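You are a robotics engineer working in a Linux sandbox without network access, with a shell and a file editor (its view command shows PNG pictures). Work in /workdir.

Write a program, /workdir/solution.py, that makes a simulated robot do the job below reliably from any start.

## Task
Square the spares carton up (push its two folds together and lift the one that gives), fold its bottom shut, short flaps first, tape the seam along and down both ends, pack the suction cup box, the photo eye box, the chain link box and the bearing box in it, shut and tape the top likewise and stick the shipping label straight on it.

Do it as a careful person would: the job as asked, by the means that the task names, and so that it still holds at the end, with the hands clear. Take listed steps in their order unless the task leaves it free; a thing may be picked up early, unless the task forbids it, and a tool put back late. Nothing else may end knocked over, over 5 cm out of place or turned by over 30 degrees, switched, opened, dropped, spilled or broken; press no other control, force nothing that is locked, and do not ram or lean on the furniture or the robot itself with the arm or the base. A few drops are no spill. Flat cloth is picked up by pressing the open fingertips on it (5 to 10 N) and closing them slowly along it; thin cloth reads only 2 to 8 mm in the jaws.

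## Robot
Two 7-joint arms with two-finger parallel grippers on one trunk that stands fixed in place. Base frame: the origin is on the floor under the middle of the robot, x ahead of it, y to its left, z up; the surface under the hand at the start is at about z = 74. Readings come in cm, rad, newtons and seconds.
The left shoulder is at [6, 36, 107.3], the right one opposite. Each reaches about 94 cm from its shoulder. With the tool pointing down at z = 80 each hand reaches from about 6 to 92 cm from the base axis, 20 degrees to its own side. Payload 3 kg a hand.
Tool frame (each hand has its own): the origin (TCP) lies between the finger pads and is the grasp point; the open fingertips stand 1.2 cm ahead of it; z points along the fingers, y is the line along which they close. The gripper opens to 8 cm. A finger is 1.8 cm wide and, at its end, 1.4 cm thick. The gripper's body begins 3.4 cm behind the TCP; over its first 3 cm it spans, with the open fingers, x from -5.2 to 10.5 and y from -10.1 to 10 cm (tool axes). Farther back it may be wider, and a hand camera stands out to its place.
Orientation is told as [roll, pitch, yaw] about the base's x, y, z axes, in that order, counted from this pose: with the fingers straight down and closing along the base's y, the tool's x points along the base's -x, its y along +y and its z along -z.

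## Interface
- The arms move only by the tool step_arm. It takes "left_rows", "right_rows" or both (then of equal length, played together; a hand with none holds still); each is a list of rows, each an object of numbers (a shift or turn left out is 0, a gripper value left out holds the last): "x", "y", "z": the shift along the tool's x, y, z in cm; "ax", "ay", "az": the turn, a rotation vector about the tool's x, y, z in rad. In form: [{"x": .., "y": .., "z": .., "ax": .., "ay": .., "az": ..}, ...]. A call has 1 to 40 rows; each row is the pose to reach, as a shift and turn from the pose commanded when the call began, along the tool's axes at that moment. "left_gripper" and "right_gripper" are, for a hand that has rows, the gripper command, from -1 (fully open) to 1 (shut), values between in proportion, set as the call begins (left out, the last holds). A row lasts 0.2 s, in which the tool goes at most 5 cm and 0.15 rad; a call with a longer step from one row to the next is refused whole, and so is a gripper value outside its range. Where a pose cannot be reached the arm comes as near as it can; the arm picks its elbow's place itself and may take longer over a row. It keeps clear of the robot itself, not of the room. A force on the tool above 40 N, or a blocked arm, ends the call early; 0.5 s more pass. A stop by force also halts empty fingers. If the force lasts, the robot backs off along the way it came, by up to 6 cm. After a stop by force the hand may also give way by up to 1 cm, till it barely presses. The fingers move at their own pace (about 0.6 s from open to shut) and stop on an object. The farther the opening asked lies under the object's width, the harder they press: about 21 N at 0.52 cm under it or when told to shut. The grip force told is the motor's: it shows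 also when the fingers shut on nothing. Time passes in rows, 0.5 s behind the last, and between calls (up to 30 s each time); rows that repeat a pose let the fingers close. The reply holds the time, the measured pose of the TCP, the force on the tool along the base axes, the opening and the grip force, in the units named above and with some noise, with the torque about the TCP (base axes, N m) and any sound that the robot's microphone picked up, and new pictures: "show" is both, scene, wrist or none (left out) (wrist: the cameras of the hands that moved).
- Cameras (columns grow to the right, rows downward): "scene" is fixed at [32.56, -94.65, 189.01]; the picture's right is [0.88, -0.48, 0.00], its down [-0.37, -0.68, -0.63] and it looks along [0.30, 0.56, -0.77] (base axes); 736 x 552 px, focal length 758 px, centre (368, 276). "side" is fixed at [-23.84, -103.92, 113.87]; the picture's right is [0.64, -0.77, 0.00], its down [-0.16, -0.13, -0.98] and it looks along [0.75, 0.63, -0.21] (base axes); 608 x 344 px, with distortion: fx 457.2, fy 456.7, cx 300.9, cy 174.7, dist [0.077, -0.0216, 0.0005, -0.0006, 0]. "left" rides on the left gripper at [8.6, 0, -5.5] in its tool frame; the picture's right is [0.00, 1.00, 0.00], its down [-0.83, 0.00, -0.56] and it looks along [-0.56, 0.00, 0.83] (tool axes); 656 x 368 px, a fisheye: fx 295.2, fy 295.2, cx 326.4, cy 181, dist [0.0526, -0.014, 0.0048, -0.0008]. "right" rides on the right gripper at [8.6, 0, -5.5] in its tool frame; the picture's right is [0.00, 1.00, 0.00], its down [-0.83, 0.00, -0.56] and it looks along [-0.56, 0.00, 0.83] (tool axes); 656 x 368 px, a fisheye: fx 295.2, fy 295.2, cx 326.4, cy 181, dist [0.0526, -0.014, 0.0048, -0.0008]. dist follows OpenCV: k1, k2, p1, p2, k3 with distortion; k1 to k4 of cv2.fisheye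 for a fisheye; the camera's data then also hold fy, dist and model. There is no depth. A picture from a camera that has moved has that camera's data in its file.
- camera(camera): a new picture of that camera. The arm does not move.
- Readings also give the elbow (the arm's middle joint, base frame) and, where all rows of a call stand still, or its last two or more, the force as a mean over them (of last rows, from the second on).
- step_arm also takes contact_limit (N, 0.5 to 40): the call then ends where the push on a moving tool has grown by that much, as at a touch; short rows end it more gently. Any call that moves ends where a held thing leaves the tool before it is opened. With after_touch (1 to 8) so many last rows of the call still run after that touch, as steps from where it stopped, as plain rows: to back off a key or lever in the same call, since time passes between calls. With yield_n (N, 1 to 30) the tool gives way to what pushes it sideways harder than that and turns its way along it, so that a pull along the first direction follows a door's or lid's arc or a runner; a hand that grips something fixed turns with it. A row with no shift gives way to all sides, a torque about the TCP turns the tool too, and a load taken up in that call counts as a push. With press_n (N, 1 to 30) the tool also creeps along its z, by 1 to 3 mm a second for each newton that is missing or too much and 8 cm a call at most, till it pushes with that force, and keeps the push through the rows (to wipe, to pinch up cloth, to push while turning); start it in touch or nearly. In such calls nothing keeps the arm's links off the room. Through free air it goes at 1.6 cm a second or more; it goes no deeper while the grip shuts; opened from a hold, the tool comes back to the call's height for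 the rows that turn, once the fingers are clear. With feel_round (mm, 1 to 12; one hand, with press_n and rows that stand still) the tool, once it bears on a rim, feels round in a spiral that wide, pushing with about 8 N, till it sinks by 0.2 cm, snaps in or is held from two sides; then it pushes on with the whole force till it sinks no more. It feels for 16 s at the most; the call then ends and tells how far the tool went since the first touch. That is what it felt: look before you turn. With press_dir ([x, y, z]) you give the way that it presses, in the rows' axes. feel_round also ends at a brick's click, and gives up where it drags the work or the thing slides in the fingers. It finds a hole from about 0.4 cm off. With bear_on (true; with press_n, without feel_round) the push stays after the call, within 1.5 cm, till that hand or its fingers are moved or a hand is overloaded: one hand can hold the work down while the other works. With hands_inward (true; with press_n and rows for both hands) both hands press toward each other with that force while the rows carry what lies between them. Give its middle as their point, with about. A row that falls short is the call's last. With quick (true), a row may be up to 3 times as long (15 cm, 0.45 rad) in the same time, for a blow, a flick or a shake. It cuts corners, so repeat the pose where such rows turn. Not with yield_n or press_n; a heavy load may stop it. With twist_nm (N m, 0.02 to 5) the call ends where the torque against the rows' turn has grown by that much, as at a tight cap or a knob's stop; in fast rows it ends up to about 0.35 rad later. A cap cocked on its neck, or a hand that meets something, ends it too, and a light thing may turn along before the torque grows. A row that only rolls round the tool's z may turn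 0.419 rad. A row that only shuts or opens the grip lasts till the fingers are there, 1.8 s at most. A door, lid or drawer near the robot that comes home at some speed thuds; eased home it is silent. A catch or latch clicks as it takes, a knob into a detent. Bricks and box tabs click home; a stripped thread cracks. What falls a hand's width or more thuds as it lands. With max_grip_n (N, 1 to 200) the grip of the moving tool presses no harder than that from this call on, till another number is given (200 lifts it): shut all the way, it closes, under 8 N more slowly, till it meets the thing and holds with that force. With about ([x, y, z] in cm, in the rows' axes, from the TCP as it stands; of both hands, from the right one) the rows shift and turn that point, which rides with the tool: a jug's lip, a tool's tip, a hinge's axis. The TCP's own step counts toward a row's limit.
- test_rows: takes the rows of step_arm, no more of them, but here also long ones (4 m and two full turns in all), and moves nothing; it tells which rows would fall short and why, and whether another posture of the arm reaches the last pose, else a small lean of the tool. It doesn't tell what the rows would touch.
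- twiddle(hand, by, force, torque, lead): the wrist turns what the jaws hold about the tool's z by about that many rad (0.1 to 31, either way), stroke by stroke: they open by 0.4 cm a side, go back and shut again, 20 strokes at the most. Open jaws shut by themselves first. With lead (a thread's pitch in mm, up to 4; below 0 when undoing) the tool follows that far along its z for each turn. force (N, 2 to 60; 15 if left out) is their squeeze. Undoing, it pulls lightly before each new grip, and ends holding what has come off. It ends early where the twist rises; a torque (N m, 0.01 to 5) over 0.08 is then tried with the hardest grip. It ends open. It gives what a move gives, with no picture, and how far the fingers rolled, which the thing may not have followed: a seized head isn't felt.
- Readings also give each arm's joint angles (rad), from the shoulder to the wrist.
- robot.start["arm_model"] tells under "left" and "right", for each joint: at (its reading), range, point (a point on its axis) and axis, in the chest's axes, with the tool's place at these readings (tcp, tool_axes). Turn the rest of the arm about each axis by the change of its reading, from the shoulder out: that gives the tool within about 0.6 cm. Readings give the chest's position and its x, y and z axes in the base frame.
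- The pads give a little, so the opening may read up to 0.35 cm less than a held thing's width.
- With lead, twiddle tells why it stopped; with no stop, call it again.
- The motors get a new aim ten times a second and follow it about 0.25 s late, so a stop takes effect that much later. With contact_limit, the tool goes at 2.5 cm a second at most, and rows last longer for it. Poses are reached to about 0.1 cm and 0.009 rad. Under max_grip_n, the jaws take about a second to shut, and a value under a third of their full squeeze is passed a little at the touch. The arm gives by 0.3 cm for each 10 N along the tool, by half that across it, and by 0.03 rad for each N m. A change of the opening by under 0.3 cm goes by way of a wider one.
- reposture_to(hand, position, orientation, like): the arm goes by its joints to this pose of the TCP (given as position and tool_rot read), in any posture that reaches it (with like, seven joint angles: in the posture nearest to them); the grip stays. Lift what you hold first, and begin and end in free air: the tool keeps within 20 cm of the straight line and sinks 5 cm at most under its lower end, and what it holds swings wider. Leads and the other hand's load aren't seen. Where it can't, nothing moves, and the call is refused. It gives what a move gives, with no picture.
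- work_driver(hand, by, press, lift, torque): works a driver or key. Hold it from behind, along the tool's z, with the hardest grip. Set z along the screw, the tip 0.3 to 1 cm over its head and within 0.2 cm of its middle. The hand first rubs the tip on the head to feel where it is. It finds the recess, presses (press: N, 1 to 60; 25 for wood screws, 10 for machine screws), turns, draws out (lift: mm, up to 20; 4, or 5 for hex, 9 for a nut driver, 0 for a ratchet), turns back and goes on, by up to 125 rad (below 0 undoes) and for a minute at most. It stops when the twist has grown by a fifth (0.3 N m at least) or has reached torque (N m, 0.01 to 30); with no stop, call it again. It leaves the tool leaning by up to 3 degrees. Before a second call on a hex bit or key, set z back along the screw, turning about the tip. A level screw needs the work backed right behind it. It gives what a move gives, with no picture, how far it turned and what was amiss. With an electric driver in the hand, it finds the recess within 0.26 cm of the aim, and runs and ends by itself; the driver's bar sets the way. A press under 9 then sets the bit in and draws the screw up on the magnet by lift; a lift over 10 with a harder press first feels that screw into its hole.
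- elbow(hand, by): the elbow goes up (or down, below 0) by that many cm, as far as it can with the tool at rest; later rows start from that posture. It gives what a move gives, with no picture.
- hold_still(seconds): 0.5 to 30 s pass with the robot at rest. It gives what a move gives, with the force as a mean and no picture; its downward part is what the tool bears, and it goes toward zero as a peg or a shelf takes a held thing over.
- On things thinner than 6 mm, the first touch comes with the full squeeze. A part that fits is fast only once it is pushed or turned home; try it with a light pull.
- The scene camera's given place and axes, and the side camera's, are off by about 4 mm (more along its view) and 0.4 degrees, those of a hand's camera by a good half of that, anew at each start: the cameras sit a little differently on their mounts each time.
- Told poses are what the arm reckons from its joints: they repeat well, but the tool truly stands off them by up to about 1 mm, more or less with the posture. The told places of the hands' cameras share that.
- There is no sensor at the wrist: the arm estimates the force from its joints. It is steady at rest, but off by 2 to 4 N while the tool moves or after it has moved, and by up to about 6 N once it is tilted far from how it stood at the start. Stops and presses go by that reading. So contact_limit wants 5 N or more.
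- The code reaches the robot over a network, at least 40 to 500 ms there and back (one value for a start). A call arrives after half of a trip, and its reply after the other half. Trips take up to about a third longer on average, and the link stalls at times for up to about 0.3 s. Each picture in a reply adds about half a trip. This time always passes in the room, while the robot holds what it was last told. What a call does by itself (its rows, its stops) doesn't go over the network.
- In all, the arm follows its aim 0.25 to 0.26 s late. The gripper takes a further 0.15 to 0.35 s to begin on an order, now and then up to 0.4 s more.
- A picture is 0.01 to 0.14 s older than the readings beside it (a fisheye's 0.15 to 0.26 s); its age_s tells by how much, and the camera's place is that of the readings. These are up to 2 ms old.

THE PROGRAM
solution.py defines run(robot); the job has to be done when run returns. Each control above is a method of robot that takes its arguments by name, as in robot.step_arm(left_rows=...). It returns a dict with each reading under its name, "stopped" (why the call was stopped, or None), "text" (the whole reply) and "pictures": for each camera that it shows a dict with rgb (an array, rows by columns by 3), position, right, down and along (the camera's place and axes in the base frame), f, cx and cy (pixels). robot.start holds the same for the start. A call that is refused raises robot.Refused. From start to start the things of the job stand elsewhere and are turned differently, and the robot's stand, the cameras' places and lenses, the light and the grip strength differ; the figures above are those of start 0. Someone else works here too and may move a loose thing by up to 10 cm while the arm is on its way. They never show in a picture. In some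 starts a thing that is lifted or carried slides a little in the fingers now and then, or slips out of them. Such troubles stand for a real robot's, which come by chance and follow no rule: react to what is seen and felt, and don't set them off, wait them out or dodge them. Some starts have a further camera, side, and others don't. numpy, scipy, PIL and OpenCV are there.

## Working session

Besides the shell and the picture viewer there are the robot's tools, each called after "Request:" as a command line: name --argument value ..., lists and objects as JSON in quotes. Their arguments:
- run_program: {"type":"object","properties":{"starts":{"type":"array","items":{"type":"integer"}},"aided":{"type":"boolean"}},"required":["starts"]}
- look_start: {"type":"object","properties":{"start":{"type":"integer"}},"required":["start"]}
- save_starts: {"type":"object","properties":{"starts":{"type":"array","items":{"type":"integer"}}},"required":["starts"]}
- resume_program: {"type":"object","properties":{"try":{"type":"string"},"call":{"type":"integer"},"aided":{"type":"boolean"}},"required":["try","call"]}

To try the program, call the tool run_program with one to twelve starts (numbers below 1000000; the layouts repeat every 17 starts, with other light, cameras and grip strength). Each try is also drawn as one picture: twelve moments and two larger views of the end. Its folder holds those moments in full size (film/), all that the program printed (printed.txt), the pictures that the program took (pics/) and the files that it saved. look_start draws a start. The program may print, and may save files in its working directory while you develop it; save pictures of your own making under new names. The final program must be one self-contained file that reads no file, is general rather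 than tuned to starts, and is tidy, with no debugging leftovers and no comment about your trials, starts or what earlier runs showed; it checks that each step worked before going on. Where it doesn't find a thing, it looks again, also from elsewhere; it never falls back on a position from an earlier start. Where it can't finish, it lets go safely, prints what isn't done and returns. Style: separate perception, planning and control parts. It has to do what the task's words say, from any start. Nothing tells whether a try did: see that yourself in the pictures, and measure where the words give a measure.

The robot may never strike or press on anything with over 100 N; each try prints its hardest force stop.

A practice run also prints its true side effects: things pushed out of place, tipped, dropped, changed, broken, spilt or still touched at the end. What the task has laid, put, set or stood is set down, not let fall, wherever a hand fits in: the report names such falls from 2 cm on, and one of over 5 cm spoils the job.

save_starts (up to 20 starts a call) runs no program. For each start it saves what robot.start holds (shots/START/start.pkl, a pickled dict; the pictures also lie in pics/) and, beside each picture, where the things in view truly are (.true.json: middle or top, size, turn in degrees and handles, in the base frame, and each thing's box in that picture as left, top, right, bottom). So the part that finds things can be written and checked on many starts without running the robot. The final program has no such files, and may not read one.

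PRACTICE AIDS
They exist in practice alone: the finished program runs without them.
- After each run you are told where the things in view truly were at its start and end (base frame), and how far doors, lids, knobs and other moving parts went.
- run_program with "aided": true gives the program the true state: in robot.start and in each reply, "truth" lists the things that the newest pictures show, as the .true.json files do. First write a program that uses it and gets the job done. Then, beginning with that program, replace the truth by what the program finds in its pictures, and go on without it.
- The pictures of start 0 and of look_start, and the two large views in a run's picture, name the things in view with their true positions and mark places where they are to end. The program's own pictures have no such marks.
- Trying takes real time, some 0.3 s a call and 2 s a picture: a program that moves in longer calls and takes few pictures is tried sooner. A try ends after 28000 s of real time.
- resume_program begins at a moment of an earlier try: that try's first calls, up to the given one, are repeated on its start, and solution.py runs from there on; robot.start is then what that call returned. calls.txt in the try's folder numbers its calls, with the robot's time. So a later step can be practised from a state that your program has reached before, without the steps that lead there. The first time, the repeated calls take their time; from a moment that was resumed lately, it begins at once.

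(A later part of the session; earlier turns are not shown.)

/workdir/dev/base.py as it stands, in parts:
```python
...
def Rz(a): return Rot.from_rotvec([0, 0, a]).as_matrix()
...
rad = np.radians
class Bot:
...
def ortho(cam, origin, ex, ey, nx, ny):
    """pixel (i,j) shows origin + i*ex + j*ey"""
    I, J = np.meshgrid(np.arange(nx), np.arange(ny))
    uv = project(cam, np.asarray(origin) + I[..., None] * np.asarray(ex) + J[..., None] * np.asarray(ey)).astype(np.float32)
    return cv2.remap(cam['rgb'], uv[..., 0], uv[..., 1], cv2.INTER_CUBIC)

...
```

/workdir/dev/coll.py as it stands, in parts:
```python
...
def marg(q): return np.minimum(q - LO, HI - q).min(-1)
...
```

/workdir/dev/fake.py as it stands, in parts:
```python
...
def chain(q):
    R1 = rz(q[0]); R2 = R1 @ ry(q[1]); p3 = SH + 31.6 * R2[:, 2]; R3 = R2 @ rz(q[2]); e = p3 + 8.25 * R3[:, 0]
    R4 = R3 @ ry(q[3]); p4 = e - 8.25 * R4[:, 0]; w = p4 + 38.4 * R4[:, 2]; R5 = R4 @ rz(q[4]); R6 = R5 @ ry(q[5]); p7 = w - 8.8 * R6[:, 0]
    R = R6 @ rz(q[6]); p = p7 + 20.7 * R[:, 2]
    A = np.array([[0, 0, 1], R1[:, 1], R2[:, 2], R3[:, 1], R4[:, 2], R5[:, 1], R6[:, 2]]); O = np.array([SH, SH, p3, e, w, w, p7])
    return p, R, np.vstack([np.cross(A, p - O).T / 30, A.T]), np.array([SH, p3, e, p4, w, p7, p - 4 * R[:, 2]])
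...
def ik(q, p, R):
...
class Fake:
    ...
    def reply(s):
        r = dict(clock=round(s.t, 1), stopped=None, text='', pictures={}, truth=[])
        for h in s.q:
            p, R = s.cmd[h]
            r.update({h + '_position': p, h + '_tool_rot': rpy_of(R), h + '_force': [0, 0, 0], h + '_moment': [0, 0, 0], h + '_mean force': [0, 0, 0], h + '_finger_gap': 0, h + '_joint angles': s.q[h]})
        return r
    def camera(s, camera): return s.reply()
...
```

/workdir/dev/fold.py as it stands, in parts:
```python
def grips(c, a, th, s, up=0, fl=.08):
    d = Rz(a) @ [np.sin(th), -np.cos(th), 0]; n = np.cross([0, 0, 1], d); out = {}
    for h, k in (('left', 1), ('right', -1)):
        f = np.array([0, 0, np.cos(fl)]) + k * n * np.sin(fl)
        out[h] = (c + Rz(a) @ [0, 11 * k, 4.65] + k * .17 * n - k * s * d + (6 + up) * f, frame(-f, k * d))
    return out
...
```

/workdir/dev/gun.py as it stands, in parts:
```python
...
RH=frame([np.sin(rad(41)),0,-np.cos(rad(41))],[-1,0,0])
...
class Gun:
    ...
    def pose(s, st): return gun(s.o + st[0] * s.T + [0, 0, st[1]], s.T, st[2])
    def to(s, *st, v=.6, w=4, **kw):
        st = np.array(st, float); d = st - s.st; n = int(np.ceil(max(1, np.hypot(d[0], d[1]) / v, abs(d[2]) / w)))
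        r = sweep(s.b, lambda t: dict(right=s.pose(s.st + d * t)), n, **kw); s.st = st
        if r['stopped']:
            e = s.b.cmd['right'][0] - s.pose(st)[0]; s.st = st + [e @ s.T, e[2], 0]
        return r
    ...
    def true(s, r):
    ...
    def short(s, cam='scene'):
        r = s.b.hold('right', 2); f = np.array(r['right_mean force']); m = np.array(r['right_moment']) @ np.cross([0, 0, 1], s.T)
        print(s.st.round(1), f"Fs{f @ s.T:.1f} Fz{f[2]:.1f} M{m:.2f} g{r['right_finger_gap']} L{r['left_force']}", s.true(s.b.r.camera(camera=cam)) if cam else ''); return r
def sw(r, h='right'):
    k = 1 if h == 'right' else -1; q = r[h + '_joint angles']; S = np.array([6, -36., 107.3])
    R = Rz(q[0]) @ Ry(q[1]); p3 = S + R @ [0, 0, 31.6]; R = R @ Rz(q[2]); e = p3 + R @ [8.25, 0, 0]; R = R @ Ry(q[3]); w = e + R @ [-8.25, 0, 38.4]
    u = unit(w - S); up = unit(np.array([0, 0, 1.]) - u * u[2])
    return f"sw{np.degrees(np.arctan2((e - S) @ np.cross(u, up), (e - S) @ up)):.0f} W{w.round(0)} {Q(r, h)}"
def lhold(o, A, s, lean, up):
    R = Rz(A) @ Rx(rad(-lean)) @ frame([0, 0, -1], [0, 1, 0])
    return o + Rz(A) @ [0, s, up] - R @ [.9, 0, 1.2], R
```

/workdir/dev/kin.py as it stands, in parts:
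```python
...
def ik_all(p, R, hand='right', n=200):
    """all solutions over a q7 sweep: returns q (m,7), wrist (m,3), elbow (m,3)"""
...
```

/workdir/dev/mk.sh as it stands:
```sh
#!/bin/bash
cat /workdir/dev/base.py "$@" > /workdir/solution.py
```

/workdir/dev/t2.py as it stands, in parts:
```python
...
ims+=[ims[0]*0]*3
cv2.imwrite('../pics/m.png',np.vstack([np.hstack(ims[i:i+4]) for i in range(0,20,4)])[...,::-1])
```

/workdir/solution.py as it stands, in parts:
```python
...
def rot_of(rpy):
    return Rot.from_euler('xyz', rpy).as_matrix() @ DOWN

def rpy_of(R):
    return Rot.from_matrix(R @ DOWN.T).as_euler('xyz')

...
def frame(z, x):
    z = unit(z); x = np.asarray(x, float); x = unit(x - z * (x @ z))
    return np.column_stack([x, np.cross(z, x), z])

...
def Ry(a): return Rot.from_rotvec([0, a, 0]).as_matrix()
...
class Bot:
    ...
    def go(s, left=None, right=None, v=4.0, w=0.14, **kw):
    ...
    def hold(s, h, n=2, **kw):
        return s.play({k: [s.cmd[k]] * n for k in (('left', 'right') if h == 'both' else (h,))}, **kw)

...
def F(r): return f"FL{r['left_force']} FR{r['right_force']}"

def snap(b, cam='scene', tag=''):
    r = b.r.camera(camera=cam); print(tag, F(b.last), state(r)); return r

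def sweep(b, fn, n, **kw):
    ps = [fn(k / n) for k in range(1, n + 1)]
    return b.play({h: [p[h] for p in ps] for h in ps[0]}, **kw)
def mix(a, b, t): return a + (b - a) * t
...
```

View /workdir/pics/m.png

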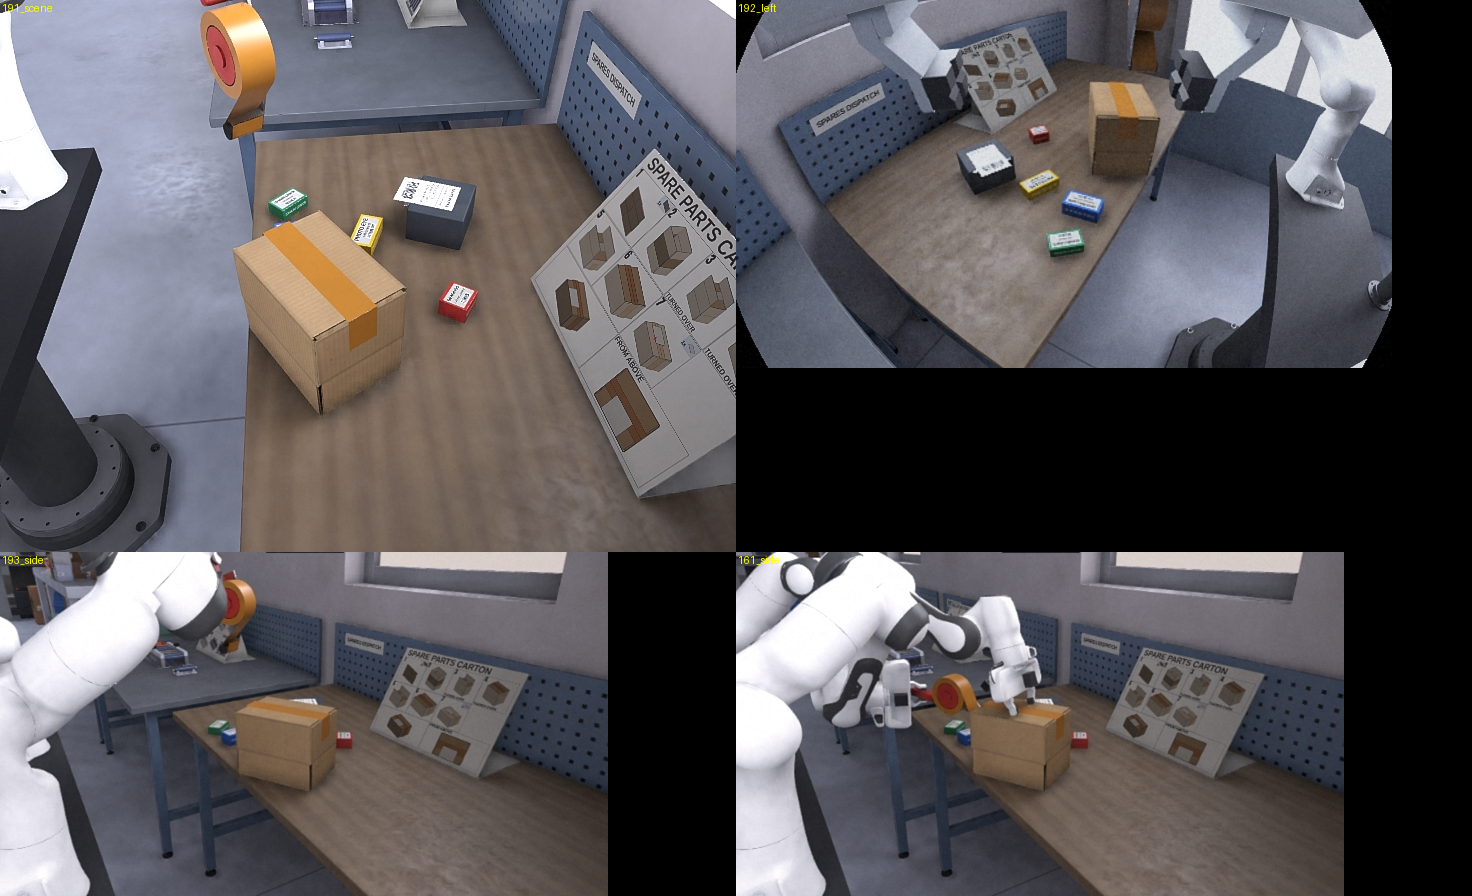

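```bash
cd /workdir; cp dev/e.py dev/e035.py; grep -n "" runs/035_start11/calls.txt | sed -n '100,108p'; cat > dev/e.py <<'E'
def run(robot):
    b = Bot(robot); o = np.array([66.1, -16.0, 91.85]); A = rad(30); C = Rz(A); T = C[:, 1]
    b.cmd['left'] = lhold(o, A, 5, 25, -.8)
    g = Gun(b, T, [-16, -5, -45]); g.o = o
    g.to(-13, -4.5, -58); g.to(-11.5, -3.8, -58, v=.2); g.short(None)
    for z in (-2.5, -1, 0, 1.1): g.to(-11.5, z, -58, v=.3); g.short(None)
    g.to(-12.8, -.7, -58, v=.3); g.short(None)
    g.to(-12.6, 1.6, -30); g.to(-10.2, 1.9, 7)
    g.to(-10.2, 1, 7, v=.2); g.short(None)
    g.to(-4, 1, 7, v=.4); g.short(None); b.heard = ''
    g.to(-4, 1.5, 7); g.to(-4, 1.5, -40)
    for z, p in ((1.2, -45), (.8, -48), (.4, -52), (0, -54), (-.4, -56)):
        g.to(-4.3, z, p, v=.2); g.short()
        if 'snap' in b.heard: break
    g.to(-4, 2, -40); g.to(-4, 2, 7); g.to(-4, 1, 7, v=.2); g.short(None); b.heard = ''
    for z in range(4, 24, 2):
        g.to(-4, z, 0); g.short(None)
        if 'snap' in b.heard: break
    robot.camera(camera='scene')
E
bash dev/mk.sh dev/fold.py dev/gun.py dev/e.py
```

```text
100:100 255.1 s step_arm
101:101 256.1 s step_arm
102:102 260.1 s step_arm
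103:103 261.1 s step_arm
104:104 261.1 s camera
105:105 263.0 s step_arm
106:106 267.6 s step_arm
107:107 269.5 s elbow
108:108 275.1 s step_arm
```

Request:
resume_program --try "033_start11" --call 82 --aided true

```text
start 11: the program ran to its end; ended at 295 s after 49 calls; force stops 0; side effects: spares carton back bottom is still touched; spares carton front bottom is still touched; spares gun is still touched; picture: runs/036_start11/film.png
truly, at the start (base frame, cm): spares carton middle [65.8, -13.3, 74.2], turned -81.0 degrees; suction cup box middle [63.2, 10.0, 75.8], turned 8.0 degrees; spares carton inside top [61.4, -14.0, 81.8], turned -81.0 degrees; photo eye box middle [76.2, 8.7, 75.5], turned 68.0 degrees; chain link box middle [61.4, 20.9, 75.3], turned 42.0 degrees; bearing box middle [90.1, -10.8, 75.7], turned 54.0 degrees; shipping label middle [88.7, 12.9, 81.5], turned -115.0 degrees; spares carton back bottom flap middle [59.4, -29.5, 75.1], turned to 0.0 degrees (shut 90.0, open 0.0); spares carton right bottom flap middle [60.3, -32.9, 74.4], turned to -0.0 degrees (shut 90.0, open 0.0); spares carton back wall middle [68.1, -28.1, 75.1], turned to 178.0 degrees (shut 90.0, open 0.0); spares carton right wall middle [68.7, -31.5, 74.4], turned to 2.0 degrees (shut 90.0, open 0.0); spares carton front bottom flap middle [57.0, -14.6, 74.2], turned to 0.0 degrees (shut 90.0, open 0.0); spares carton back top flap middle [76.9, -26.7, 75.1], turned to 0.0 degrees (shut 90.0, open 0.0); spares carton right top flap middle [77.1, -30.2, 74.4], turned to -0.0 degrees (shut 90.0, open 0.0); spares carton left bottom flap middle [56.9, -11.1, 74.8], turned to 0.0 degrees (shut 90.0, open 0.0); spares carton left wall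 middle [65.2, -9.8, 74.8], turned to 2.0 degrees (shut 90.0, open 0.0)
truly, at the end (base frame, cm): spares carton middle [59.4, -19.8, 86.6], turned -60.0 degrees; spares carton inside top [66.0, -15.9, 91.1], turned -60.0 degrees; photo eye box middle [76.2, 8.7, 75.5], turned 68.0 degrees; chain link box middle [61.4, 20.9, 75.3], turned 42.0 degrees; bearing box middle [90.1, -10.8, 75.7], turned 54.0 degrees; shipping label middle [88.7, 12.9, 81.5], turned -115.0 degrees; spares carton left bottom flap middle [62.3, -9.6, 91.3], turned to 90.0 degrees (shut 90.0, open 0.0); spares carton back bottom flap middle [69.4, -14.0, 91.7], turned to 90.3 degrees (shut 90.0, open 0.0); spares carton front bottom flap middle [62.7, -17.9, 91.7], turned to 90.3 degrees (shut 90.0, open 0.0); spares carton left wall middle [60.4, -6.3, 86.6], turned to 89.9 degrees (shut 90.0, open 0.0); red tape gun middle [71.0, -23.7, 116.1], turned -156.0 degrees; spares carton back wall middle [72.7, -12.1, 86.6], turned to 90.1 degrees (shut 90.0, open 0.0); spares carton right bottom flap middle [69.8, -22.3, 91.3], turned to 90.0 degrees (shut 90.0, open 0.0); spares carton left top flap middle [60.4, -6.2, 78.2], turned to -1.1 degrees (shut 90.0, open 0.0); spares carton right wall middle [71.7, -25.6, 86.6], turned to 89.9 degrees (shut 90.0, open 0.0); spares carton front top flap middle [59.5, -19.8, 77.8], turned to 0.7 degrees (shut 90.0, open 0.0)
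truly, parts that move: spares carton back bottom flap turns from 90 (shut) to 0 (open) degrees: 0 at the start, 0 to 90.3 on the way, 90.3 at the end; spares carton right bottom flap turns from 90 (shut) to 0 (open) degrees: -0 at the start, -0 to 90 on the way, 90 at the end; spares carton back wall turns from 90 (shut) to 0 (open) degrees: 178 at the start, 90.1 to 178 on the way, 90.1 at the end; spares carton right wall turns from 90 (shut) to 0 (open) degrees: 2 at the start, 2 to 89.9 on the way, 89.9 at the end; spares carton front bottom flap turns from 90 (shut) to 0 (open) degrees: 0 at the start, 0 to 90.3 on the way, 90.3 at the end; spares carton back top flap turns from 90 (shut) to 0 (open) degrees: 0 at the start, 0 to 0 on the way, 0 at the end; spares carton right top flap turns from 90 (shut) to 0 (open) degrees: -0 at the start, -0 to -0 on the way, -0 at the end; spares carton left bottom flap turns from 90 (shut) to 0 (open) degrees: 0 at the start, 0 to 90 on the way, 90 at the end
  > rip [-11.5  -3.8 -58. ] Fs-5.2 Fz-6.4 M0.69 g2.29 L[-0.9, 2.6, 11.0] 
[-11.5  -2.5 -58. ] Fs-3.6 Fz-8.7 M0.54 g2.31 L[-0.8, 2.1, 11.0] 
  > rip [-11.5  -1.  -58. ] Fs-4.2 Fz-7.6 M0.78 g2.34 L[0.2, 2.6, 12.7] 
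  > rip [-11.5   0.  -58. ] Fs-3.8 Fz-7.2 M0.48 g2.34 L[0.4, 3.2, 12.7] 
[-11.5   1.1 -58. ] Fs-3.8 Fz-6.8 M0.52 g2.34 L[0.5, 2.0, 11.9] 
[-12.8  -0.7 -58. ] Fs-0.5 Fz-6.7 M0.06 g2.34 L[0.8, 1.8, 11.0] 
  > rip [-10.2   1.    7. ] Fs0.7 Fz2.7 M-0.07 g2.21 L[1.7, 1.8, 10.4] 
  > rip, rip [-4.  1.  7.] Fs-0.8 Fz5.7 M0.11 g2.21 L[1.4, 1.4, 10.4] 
[ -4.3   1.2 -45. ] Fs2.1 Fz-3.0 M-0.50 g2.21 L[-0.6, 1.6, 9.9] true[-4.1  1.2] p-45
[ -4.3   0.8 -48. ] Fs-2.2 Fz5.8 M-0.65 g2.21 L[-0.8, 2.3, 9.4] true[-4.3  1.4] p-49
[ -4.3   0.4 -52. ] Fs-9.6 Fz9.1 M-0.97 g2.26 L[-0.2, 3.4, 9.6] true[-4.6  1.9] p-55
[ -4.3   0.  -54. ] Fs-13.0 Fz11.8 M-0.95 g2.37 L[-0.4, 4.1, 9.1] true[-4.5  2.6] p-60
[ -4.3  -0.4 -56. ] Fs-15.7 Fz11.9 M-0.86 g2.47 L[-3.1, 5.7, 10.9] true[-4.6  3. ] p-64
[-4.  1.  7.] Fs-0.1 Fz-5.5 M-0.15 g2.21 L[-0.1, 2.2, 9.0] 
[-4.  4.  0.] Fs-0.7 Fz-8.0 M-0.13 g2.21 L[-0.7, 3.5, 9.6] 
[-4.  6.  0.] Fs1.4 Fz-8.2 M-0.12 g2.21 L[0.0, 3.4, 9.6] 
[-4.  8.  0.] Fs0.8 Fz-6.6 M-0.04 g2.21 L[0.1, 2.8, 10.1] 
  > snap [-4. 10.  0.] Fs-0.5 Fz-7.7 M-0.10 g2.21 L[0.2, 2.9, 10.5]
```

```bash
cd /workdir
cd dev; cat > t5.py <<'E'
from base import *
import glob
fs=sorted(glob.glob('/workdir/runs/03[01]_*/survey.pkl'),key=lambda f:int(f.split('start')[1].split('/')[0]))
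ims=[]
for f in fs:
    P,T=pickle.load(open(f,'rb')); k=.4
    o=[ortho(P[i][1],[112,52,74],[0,-k,0],[-k,0,0],345,160) for i in (0,3,1)]
    im=np.hstack([o[0][:,:135],o[1][:,135:235],o[2][:,235:]]).copy(); cv2.putText(im,f.split('start')[1].split('/')[0],(2,14),0,.5,(255,255,0)); ims.append(im)
ims+=[ims[0]*0]*3
cv2.imwrite('../pics/m.png',np.vstack([np.hstack(ims[i:i+4]) for i in range(0,20,4)])[...,::-1])
import json
for t in json.load(open('/workdir/shots/0/pics/000_scene.true.json'))['things']:
    if 'flap' not in t['name'] and 'wall' not in t['name']: print(t)
print(json.load(open('/workdir/shots/0/pics/000_scene.true.json')).keys())
E
python3 t5.py
```

```text
{'name': 'spares carton', 'centre': [76.4, -23.7, 74.2], 'size': [22.0, 10.1, 0.4], 'yaw': -109.0, 'tilt': 0, 'foot_top_z': [74.0, 74.3]}
{'name': 'suction cup box', 'centre': [75.5, -4.4, 75.8], 'size': [8.5, 4.8, 3.6], 'yaw': -122.0, 'tilt': 0, 'foot_top_z': [74.0, 77.6], 'box': [329, 224, 350, 269]}
{'name': 'spares carton inside', 'top': [72.2, -22.2, 81.8], 'size': [20.8, 13.8], 'yaw': -109.0}
{'name': 'photo eye box', 'centre': [72.8, 9.1, 75.5], 'size': [9.0, 4.4, 3.0], 'yaw': 73.0, 'tilt': 0, 'foot_top_z': [74.0, 77.0]}
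{'name': 'chain link box', 'centre': [63.3, 9.3, 75.3], 'size': [7.0, 4.5, 2.6], 'yaw': 4.0, 'tilt': 0, 'foot_top_z': [74.0, 76.6], 'box': [243, 210, 258, 226]}
{'name': 'bearing box', 'centre': [83.1, 18.2, 75.7], 'size': [5.2, 5.0, 3.4], 'yaw': -81.0, 'tilt': 0, 'foot_top_z': [74.0, 77.4], 'box': [303, 149, 336, 183]}
{'name': 'shipping label', 'centre': [89.0, 1.3, 81.5], 'size': [7.6, 11.4, 0.0], 'yaw': -103.0, 'tilt': 0, 'foot_top_z': [81.4, 81.6], 'box': [350, 167, 414, 203]}
dict_keys(['time_s', 'things'])
```

View /workdir/pics/m.png

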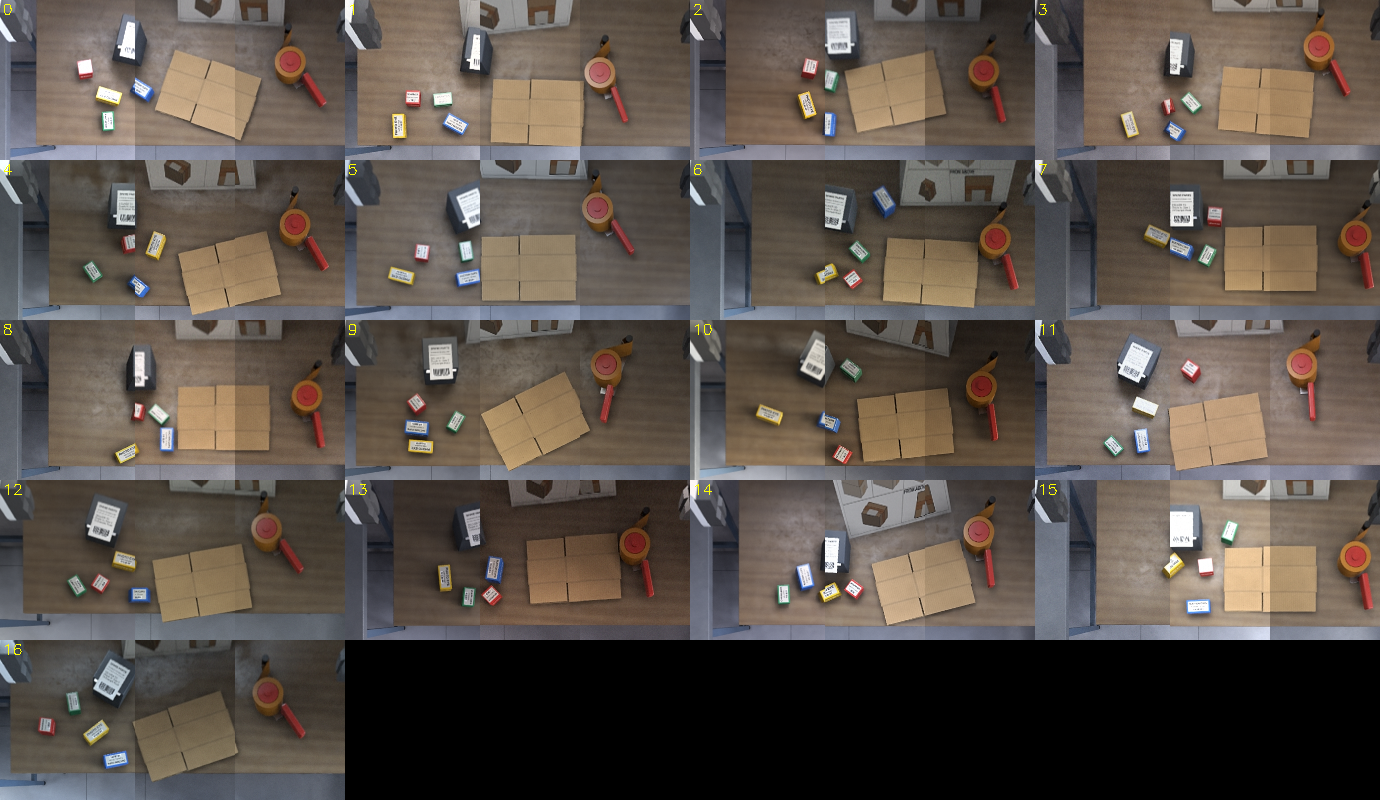

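```bash
cd /workdir
cat >> dev/fold.py <<'E'
def rollp(c, a, psi, tau, gap, up=0):
    """c: point on roll axis; psi roll about T; tau lean toward the camera side"""
    C = Rz(a) @ Ry(rad(psi)); out = {}; t = rad(tau)
    for h, k in (('left', 1), ('right', -1)):
        R = frame([0, -k * np.cos(t), np.sin(t)], [0, -k * np.sin(t), -np.cos(t)])
        e = np.array([.9 * np.clip(tau / 4, -1, 1), 0, 1.2])
        out[h] = (c + C @ (np.array([0, k * (11.35 + gap), -e[0]]) - R @ e) + [0, 0, up], C @ R)
    return out
E
cat > dev/e.py <<'E'
def run(robot):
    b = Bot(robot); c = np.array([66.4, -16.5, 86.6]); A = rad(30)
    G = Rz(rad(4)); cg = np.array([86.3, -56.2, 76.9])
    r = b.go(right=(cg + G @ pg + [0, 0, 25], G @ RH), v=2.5, w=.1); print(sw(r))
    b.go(right=(cg + G @ pg + [0, 0, 2], G @ RH), v=2); r = b.go(right=(cg + G @ pg, G @ RG), v=.4); print(F(r))
    b.hold('right', 3, right_gripper=-1); r = b.go(right=(cg + G @ pg + [-5, 0, 25], G @ RG), v=3); print(sw(r), sw(r, 'left'))
    m = c + [0, 0, 1.0]
    P = rollp(m, A, 0, -60, 2, 14)
    for h in P:
        r = robot.reposture_to(hand=h, position=P[h][0].tolist(), orientation=rpy_of(P[h][1]).tolist(), like=[0, .7, 0, 1.5, 0, 1, -1.5 if h == 'left' else -1.5]); b.last = r; b.cmd[h] = P[h]; print(sw(r, h))
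    b.go(**rollp(m, A, 0, -50, 1.5), v=2); r = b.go(**rollp(m, A, 0, -50, -.3), v=.4); print(F(r))
    m1 = np.array([62, -14, 96.]); A1 = rad(5)
    r = sweep(b, lambda t: rollp(mix(m, m1, t), mix(A, A1, t), 0, mix(-50, -15, t), -.3), 12); print(F(r)); snap(b)
    r = sweep(b, lambda t: rollp(m1, A1, SG * 180 * t, mix(-15, 20, t), -.3), 30); print(F(r), sw(r), sw(r, 'left')); snap(b)
    m2 = np.array([66, -15, 78.3])
    r = sweep(b, lambda t: rollp(mix(m1, m2 + [0, 0, 1], t), A1, 180, 20, -.3), 12); print(F(r), sw(r), sw(r, 'left')); snap(b)
    r = b.go(**rollp(m2, A1, 180, 20, -.3), v=.3); print(F(r))
    b.go(**rollp(m2, A1, 180, 20, 3), v=.7); r = b.go(**rollp(m2, A1, 180, 20, 6, 22), v=3); snap(b)
SG = 1
E
cat > dev/t4.py <<'E'
from coll import *
import fake, sys
exec(open('/workdir/solution.py').read())
class FK(fake.Fake):
    def elbow(s, hand, by):
        q = s.q[hand]; p, R = fake.chain(q)[:2]; z = fake.chain(q)[3][2][2] + by
        for i in range(200):
            n = np.linalg.svd(fake.chain(q)[2])[2][-1] * .03; e = lambda q: abs(fake.chain(q)[3][2][2] - z)
            q2 = min((q + n, q - n), key=e)
            if e(q2) >= e(q) - 1e-3 or marg(q2) < .02: break
            q = fake.ik(q2, p, R)[0]
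        s.q[hand] = q; return s.reply()
    def reposture_to(s, hand, position, orientation, like):
        q = ik_all(np.array(position), rot_of(orientation), hand, 400)[0]; s.q[hand] = q[np.linalg.norm(q - like, axis=1).argmin()]; s.cmd[hand] = s.pose(hand); return s.reply()
exec(sys.argv[1])
E
bash dev/mk.sh dev/fold.py dev/gun.py dev/e.py; cd dev; python3 t4.py "
snap=lambda b:0; F=lambda r:''
for SG in (1,-1):
  print('SG',SG); T=Rz(rad(30))[:,1]
  run(FK(best('left',np.array([48,45,120.]),lhold(np.zeros(3),rad(30),0,15,0)[1]), fake.ik(np.array([0.26, 0.86, 1.01, 2.01, -2.21, 1.88, -2.31]),*gun(np.array([66.1,-16,106.85])+17*T,T,20))[0]))"
```

```text
SG 1
  [run:248] d47 r m0.01(q7) w59.6 dq0.13 FAIL53.3
sw79 W[ 59. -62. 112.] [-1.37, 1.37, 1.52, 1.66, -1.57, 0.81, -3.64]
  [run:249] d71 r m0.01(q7) w62.9 dq0.05 FAIL53.3
  [run:249] d71 r m0.01(q7) w63.4 dq0.03 FAIL55.6

  [run:250] d71 r m0.01(q7) w63.4 dq0.01 FAIL55.3
  [run:250] d71 r m0.01(q7) w62.4 dq0.08 FAIL56.0
sw79 W[ 55. -62. 113.] [-1.5, 1.35, 1.55, 1.82, -1.54, 0.87, -3.64] sw-1 W[ 37. -46. 140.] [-0.34, -0.45, 0.01, 2.23, 0.27, 1.32, -1.43]
sw4 W[ 46.  -7. 118.] [0.36, 0.22, 0.29, 2.07, 0.38, 0.41, -0.74]
sw9 W[ 70. -38. 123.] [-0.21, 0.65, 0.27, 1.26, 0.29, 1.52, -2.13]


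 sw7 W[ 59. -44. 110.] [-0.38, 0.46, 0.26, 1.95, 1.08, 1.39, 0.76] sw41 W[ 53. -15. 109.] [-0.55, 0.8, 1.15, 2.03, 1.19, 0.43, 0.84]
 sw10 W[ 63. -45.  93.] [-0.33, 0.91, 0.22, 1.66, 1.04, 1.3, 0.64] sw50 W[ 58. -14.  93.] [-0.34, 1.19, 0.92, 1.74, 1.08, 0.43, 0.68]

SG -1
  [run:248] d47 r m0.01(q7) w59.6 dq0.13 FAIL53.3
sw79 W[ 59. -62. 112.] [-1.37, 1.37, 1.52, 1.66, -1.57, 0.81, -3.64]
  [run:249] d71 r m0.01(q7) w62.9 dq0.05 FAIL53.3
  [run:249] d71 r m0.01(q7) w63.4 dq0.03 FAIL55.6

  [run:250] d71 r m0.01(q7) w63.4 dq0.01 FAIL55.3
  [run:250] d71 r m0.01(q7) w62.4 dq0.08 FAIL56.0
sw79 W[ 55. -62. 113.] [-1.5, 1.35, 1.55, 1.82, -1.54, 0.87, -3.64] sw-1 W[ 37. -46. 140.] [-0.34, -0.45, 0.01, 2.23, 0.27, 1.32, -1.43]
sw4 W[ 46.  -7. 118.] [0.36, 0.22, 0.29, 2.07, 0.38, 0.41, -0.74]
sw9 W[ 70. -38. 123.] [-0.21, 0.65, 0.27, 1.26, 0.29, 1.52, -2.13]


  [run:258] d33 l m0.01(q7) w51.7 dq0.13 FAIL3.0 r m0.01(q7) w55.4 dq0.35 FAIL13.9
 sw99 W[ 55. -48. 106.] [-1.38, 1.72, 1.62, 2.05, -0.91, 1.1, -3.64] sw95 W[ 54. -20.  99.] [-0.83, 1.72, 1.45, 2.03, -1.21, 0.43, -3.64]
  [run:260] d36 l m0.01(q7) w57.2 dq0.02 FAIL8.1 r m0.01(q7) w55.8 dq0.02 FAIL18.3
 sw93 W[ 58. -53.  97.] [-1.35, 1.72, 1.43, 1.84, -0.95, 1.0, -3.64] sw90 W[ 59. -21.  92.] [-0.72, 1.72, 1.33, 1.78, -1.15, 0.36, -3.64]
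  [run:261] d45 l m0.01(q7) w57.4 dq0.00 FAIL8.7 r m0.01(q7) w56.0 dq0.00 FAIL18.5

  [run:262] d47 l m0.01(q7) w57.1 dq0.02 FAIL8.4 r m0.01(q7) w56.6 dq0.01 FAIL19.4
  [run:262] d46 l m0.01(q7) w55.3 dq0.05 FAIL7.4 r m0.01(q7) w56.3 dq0.05 FAIL18.8
```

```bash
cd /workdir; python3 - <<'E'
s=open('dev/e.py').read()
s=s.replace("r = b.go(right=(cg + G @ pg + [0, 0, 25], G @ RH), v=2.5, w=.1); print(sw(r))","""g = Gun(b, Rz(A)[:, 1], [17, 15, 20]); g.o = np.array([66.1, -16.0, 91.85]); r = g.to(-12, 12, -10, v=2); print(sw(r))
    r = robot.reposture_to(hand='right', position=(cg + G @ pg + [0, 0, 32]).tolist(), orientation=rpy_of(G @ RH).tolist(), like=[-.4, .6, 0, 1.6, 0, .3, -3.3]); b.last = r; b.cmd['right'] = b.pose('right'); print(sw(r), r['clock'])""")
open('dev/e.py','w').write(s)
E
bash dev/mk.sh dev/fold.py dev/gun.py dev/e.py; cd dev; python3 t4.py "
snap=lambda b:0; F=lambda r:''
T=Rz(rad(30))[:,1]
run(FK(best('left',np.array([48,45,120.]),lhold(np.zeros(3),rad(30),0,15,0)[1]), fake.ik(np.array([0.26, 0.86, 1.01, 2.01, -2.21, 1.88, -2.31]),*gun(np.array([66.1,-16,106.85])+17*T,T,20))[0]))"
```

```text
sw90 W[ 59. -46. 131.] [-1.17, 1.34, 1.92, 1.72, -1.24, 1.0, -2.95]
sw-4 W[ 61. -53. 121.] [-0.17, 0.42, -0.15, 1.68, 0.71, 0.46, -0.91] 3.7

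sw-3 W[ 58. -52. 116.] [-0.17, 0.38, -0.14, 1.88, 0.8, 0.37, -1.04] sw-1 W[ 37. -46. 140.] [-0.34, -0.45, 0.01, 2.23, 0.27, 1.32, -1.43]
sw4 W[ 46.  -7. 118.] [0.36, 0.22, 0.29, 2.07, 0.38, 0.41, -0.74]
sw9 W[ 70. -38. 123.] [-0.21, 0.65, 0.27, 1.26, 0.29, 1.52, -2.13]


 sw7 W[ 59. -44. 110.] [-0.38, 0.46, 0.26, 1.95, 1.08, 1.39, 0.76] sw41 W[ 53. -15. 109.] [-0.55, 0.8, 1.15, 2.03, 1.19, 0.43, 0.84]
 sw10 W[ 63. -45.  93.] [-0.33, 0.91, 0.22, 1.66, 1.04, 1.3, 0.64] sw50 W[ 58. -14.  93.] [-0.34, 1.19, 0.92, 1.74, 1.08, 0.43, 0.68]
```

```bash
cd /workdir; sed -i 's/like=\[-.4, .6, 0, 1.6, 0, .3, -3.3\]/like=[-.2, .4, -.1, 1.7, .5, .5, -.8]/' dev/e.py; bash dev/mk.sh dev/fold.py dev/gun.py dev/e.py; tail -4 runs/035_start11/calls.txt
```

```text
151 339.8 s step_arm
152 339.9 s camera
153 340.0 s camera
154 340.1 s camera
```

Request:
resume_program --try "035_start11" --call 151 --aided true

```text
start 11: the program ran to its end; ended at 385 s after 20 calls; force stops 0; side effects: none; picture: runs/037_start11/film.png
truly, at the start (base frame, cm): spares carton middle [65.8, -13.3, 74.2], turned -81.0 degrees; suction cup box middle [63.2, 10.0, 75.8], turned 8.0 degrees; spares carton inside top [61.4, -14.0, 81.8], turned -81.0 degrees; photo eye box middle [76.2, 8.7, 75.5], turned 68.0 degrees; chain link box middle [61.4, 20.9, 75.3], turned 42.0 degrees; bearing box middle [90.1, -10.8, 75.7], turned 54.0 degrees; shipping label middle [88.7, 12.9, 81.5], turned -115.0 degrees; spares carton back bottom flap middle [59.4, -29.5, 75.1], turned to 0.0 degrees (shut 90.0, open 0.0); spares carton right bottom flap middle [60.3, -32.9, 74.4], turned to -0.0 degrees (shut 90.0, open 0.0); spares carton back wall middle [68.1, -28.1, 75.1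], turned to 178.0 degrees (shut 90.0, open 0.0); spares carton right wall middle [68.7, -31.5, 74.4], turned to 2.0 degrees (shut 90.0, open 0.0); spares carton front bottom flap middle [57.0, -14.6, 74.2], turned to 0.0 degrees (shut 90.0, open 0.0); spares carton back top flap middle [76.9, -26.7, 75.1], turned to 0.0 degrees (shut 90.0, open 0.0); spares carton right top flap middle [77.1, -30.2, 74.4], turned to -0.0 degrees (shut 90.0, open 0.0); spares carton left bottom flap middle [56.9, -11.1, 74.8], turned to 0.0 degrees (shut 90.0, open 0.0); spares carton left wall middle [65.2, -9.8, 74.8], turned to 2.0 degrees (shut 90.0, open 0.0)
truly, at the end (base frame, cm): spares carton middle [73.8, -14.3, 79.2], turned -86.0 degrees; suction cup box middle [63.1, 12.6, 75.8], turned 5.0 degrees; spares carton inside top [66.2, -14.9, 74.8], turned -86.0 degrees; photo eye box middle [76.2, 8.7, 75.5], turned 68.0 degrees; chain link box middle [61.4, 20.9, 75.3], turned 42.0 degrees; bearing box middle [90.1, -10.8, 75.7], turned 54.0 degrees; shipping label middle [88.7, 12.9, 81.5], turned -115.0 degrees; spares carton left top flap middle [65.3, -3.7, 87.7], turned to -1.1 degrees (shut 90.0, open 0.0); spares carton right top flap middle [67.0, -26.1, 87.7], turned to 0.6 degrees (shut 90.0, open 0.0); spares carton left wall middle [65.3, -3.8, 79.2], turned to 89.9 degrees (shut 90.0, open 0.0); spares carton right wall middle [67.0, -26.1, 79.2], turned to 89.9 degrees (shut 90.0, open 0.0); spares carton back top flap middle [58.5, -15.5, 88.1], turned to 0.7 degrees (shut 90.0, open 0.0); spares carton front top flap middle [73.7, -14.3, 88.1], turned to 1.1 degrees (shut 90.0, open 0.0); spares carton left bottom flap middle [65.6, -7.6, 74.6], turned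 to 89.9 degrees (shut 90.0, open 0.0); spares carton right bottom flap middle [66.7, -22.3, 74.6], turned to 89.9 degrees (shut 90.0, open 0.0); spares carton back wall middle [58.5, -15.6, 79.2], turned to 90.1 degrees (shut 90.0, open 0.0)
truly, parts that move: spares carton back bottom flap turns from 90 (shut) to 0 (open) degrees: 0 at the start, 0 to 90.3 on the way, 90.1 at the end; spares carton right bottom flap turns from 90 (shut) to 0 (open) degrees: -0 at the start, -0 to 90 on the way, 89.9 at the end; spares carton back wall turns from 90 (shut) to 0 (open) degrees: 178 at the start, 90.1 to 178 on the way, 90.1 at the end; spares carton right wall turns from 90 (shut) to 0 (open) degrees: 2 at the start, 2 to 89.9 on the way, 89.9 at the end; spares carton front bottom flap turns from 90 (shut) to 0 (open) degrees: 0 at the start, 0 to 90.3 on the way, 90.2 at the end; spares carton back top flap turns from 90 (shut) to 0 (open) degrees: 0 at the start, 0 to 0.9 on the way, 0.7 at the end; spares carton right top flap turns from 90 (shut) to 0 (open) degrees: -0 at the start, -0 to 0.6 on the way, 0.6 at the end; spares carton left bottom flap turns from 90 (shut) to 0 (open) degrees: 0 at the start, 0 to 90 on the way, 89.9 at the end
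sw97 W[ 59. -46. 131.] [-1.13, 1.43, 1.98, 1.72, -1.35, 1.09, -2.93]
sw0 W[ 61. -53. 121.] [-0.32, 0.41, 0.02, 1.69, 0.58, 0.43, -0.83] 348.2
FL[1.3, 1.8, -0.1] FR[-1.1, 1.7, -0.3]
sw2 W[ 57. -52. 115.] [-0.39, 0.37, 0.09, 1.9, 0.67, 0.32, -0.96] sw11 W[ 36. -47. 140.] [0.04, -0.52, -0.28, 2.26, 0.11, 1.3, -1.27]
sw1 W[ 46.  -7. 118.] [0.6, 0.22, 0.04, 2.06, 0.48, 0.43, -0.8]
sw18 W[ 70. -39. 123.] [-0.37, 0.69, 0.5, 1.26, 0.15, 1.5, -2.06]
FL[-3.4, 7.5, -0.6] FR[1.4, -5.0, -0.8]
FL[0.5, 5.3, -3.1] FR[-1.1, -5.3, -2.0]
 FL[0.5, 5.3, -3.1] FR[-1.1, -5.3, -2.0] C[54.3, -14.7, 95.0] y-85 t91 fb=90 kb=90 kw=90 lb=90 lt=-1 lw=90 rb=90 rt=1 rw=90
FL[1.3, 5.8, -3.3] FR[0.6, -4.5, -2.3] sw12 W[ 58. -45. 109.] [-0.55, 0.49, 0.44, 1.96, 1.02, 1.33, 0.79] sw30 W[ 53. -15. 109.] [-0.42, 0.65, 0.97, 2.01, 1.36, 0.58, 0.79]
 FL[1.3, 5.8, -3.3] FR[0.6, -4.5, -2.3] C[69.9, -13.4, 96.9] y-85 t89 fb=90 kb=90 kw=90 lb=90 lt=-1 lw=90 rb=90 rt=1 rw=90
FL[0.4, 6.1, -3.1] FR[-0.1, -4.8, -2.7] sw17 W[ 63. -45.  93.] [-0.46, 0.94, 0.37, 1.67, 0.93, 1.23, 0.67] sw40 W[ 58. -14.  93.] [-0.23, 1.08, 0.78, 1.72, 1.26, 0.55, 0.62]
 FL[0.4, 6.1, -3.1] FR[-0.1, -4.8, -2.7] C[73.9, -14.4, 80.2] y-85 t89 fb=90 kb=90 kt=1 kw=90 lb=90 lt=-1 lw=90 rb=90 rt=1 rw=90
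FL[0.8, 5.0, -2.3] FR[0.8, -4.4, -3.0]
 FL[2.5, 1.1, -4.7] FR[-2.4, 0.3, -3.1] C[73.8, -14.3, 79.2] y-86 t90 ft=1 kb=90 kt=1 kw=90 lb=90 lt=-1 lw=90 rb=90 rt=1 rw=90
```

```bash
cd /workdir; cp dev/e.py dev/e037.py
cat >> dev/fold.py <<'E'
def backpinch(c, a, up=0):
    C = Rz(a); return c + C @ [7.67, 0, 5.07 + 4.7 + up], C @ frame([0, 0, -1], [0, 1, 0])
def flare(c, a, phi, up=0, rho=6):
    C = Rz(a); R = Ry(rad(-np.interp(phi, [30, 110], [30, 8]))) @ frame([0, 0, -1], [-1, 0, 0]); f = rad(phi)
    p = np.array([-7.67, 0, 5.07 + up]) + rho * np.array([-np.sin(f), 0, np.cos(f)]) + .17 * np.array([np.cos(f), 0, np.sin(f)])
    return c + C @ (p - R @ [.9, 0, 1.2]), C @ R
def lean(az, t): return Rz(rad(az)) @ Ry(rad(-t)) @ frame([0, 0, -1], [1, 0, 0])
def repose(b, h, P, like):
    b.last = b.r.reposture_to(hand=h, position=list(map(float, P[0])), orientation=rpy_of(P[1]).tolist(), like=like); b.cmd[h] = P; return b.last
E
cat > dev/e.py <<'E'
def run(robot):
    b = Bot(robot); c = np.array([66.15, -14.9, 79.25]); A = rad(4.4); Q9 = rad(90)
    P = grips(c, A, Q9, 0, 14)
    repose(b, 'left', P['left'], [.5, .8, 0, 1.3, 0, 1, .8]); repose(b, 'right', P['right'], [0, .6, 0, 1.5, 0, 1, -.8])
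    b.go(**grips(c, A, Q9, 0, 0), v=2, left_gripper=-.2, right_gripper=-.2); r = b.hold('both', 3, left_gripper=1, right_gripper=1); print(F(r), r['left_finger_gap'], r['right_finger_gap'])
    c1 = np.array([66, -15, 79.25]); A1 = rad(57)
    r = sweep(b, lambda t: grips(mix(c, c1, t) + [0, 0, min(.6, 6 * t, 6 - 6 * t)], mix(A, A1, t), Q9, 0), 14); c, A = c1, A1
    b.hold('both', 2, left_gripper=.3, right_gripper=.3); b.go(**grips(c, A, Q9, 0, 8), v=3); snap(b)
    b.go(right=flare(c, A, 60, 14), right_gripper=-1); b.go(left=backpinch(c, A, 9)); b.go(left=backpinch(c, A), v=1.5); b.hold('left', 3, left_gripper=1)
    b.go(right=flare(c, A, -12, 5)); b.go(right=flare(c, A, -12), v=1.5); snap(b)
    p0 = -12
    for p in (40, 90, 115, 128):
        r = sweep(b, lambda t: dict(right=flare(c, A, mix(p0, p, t))), (p - p0) // 5); p0 = p; snap(b, tag=p)
    b.hold('right', 8)
    r = sweep(b, lambda t: dict(right=flare(c, A, mix(128, 60, t))), 10); b.go(right=flare(c, A, 60, 16)); b.hold('left', 2, left_gripper=.3); b.go(left=backpinch(c, A, 12))
    b.go(right=(np.array([60, -55, 108.]), b.cmd['right'][1])); snap(b)
E
bash dev/mk.sh dev/fold.py dev/gun.py dev/e.py; cd dev; python3 t4.py "
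snap=lambda b,tag=0:0; F=lambda r:''
f=FK([-0.23, .7, 0.78, 1.72, 1.26, 0.55, 0.62],[-0.46, 0.6, 0.37, 1.67, 0.93, 1.23, 0.67]); run(f); print(f.q)"
```

```text
 0 0
  [run:268] d22 l m0.72(q4) w70.8 dq0.10
{'left': array([ 0.53502258,  0.92138789,  0.15148091,  0.82024651, -0.12212425,
        1.40672217,  0.07115773]), 'right': array([-0.37887735,  0.04333039, -0.06179302,  2.02398477,  0.43667734,
        1.0634235 , -1.64806566])}
```

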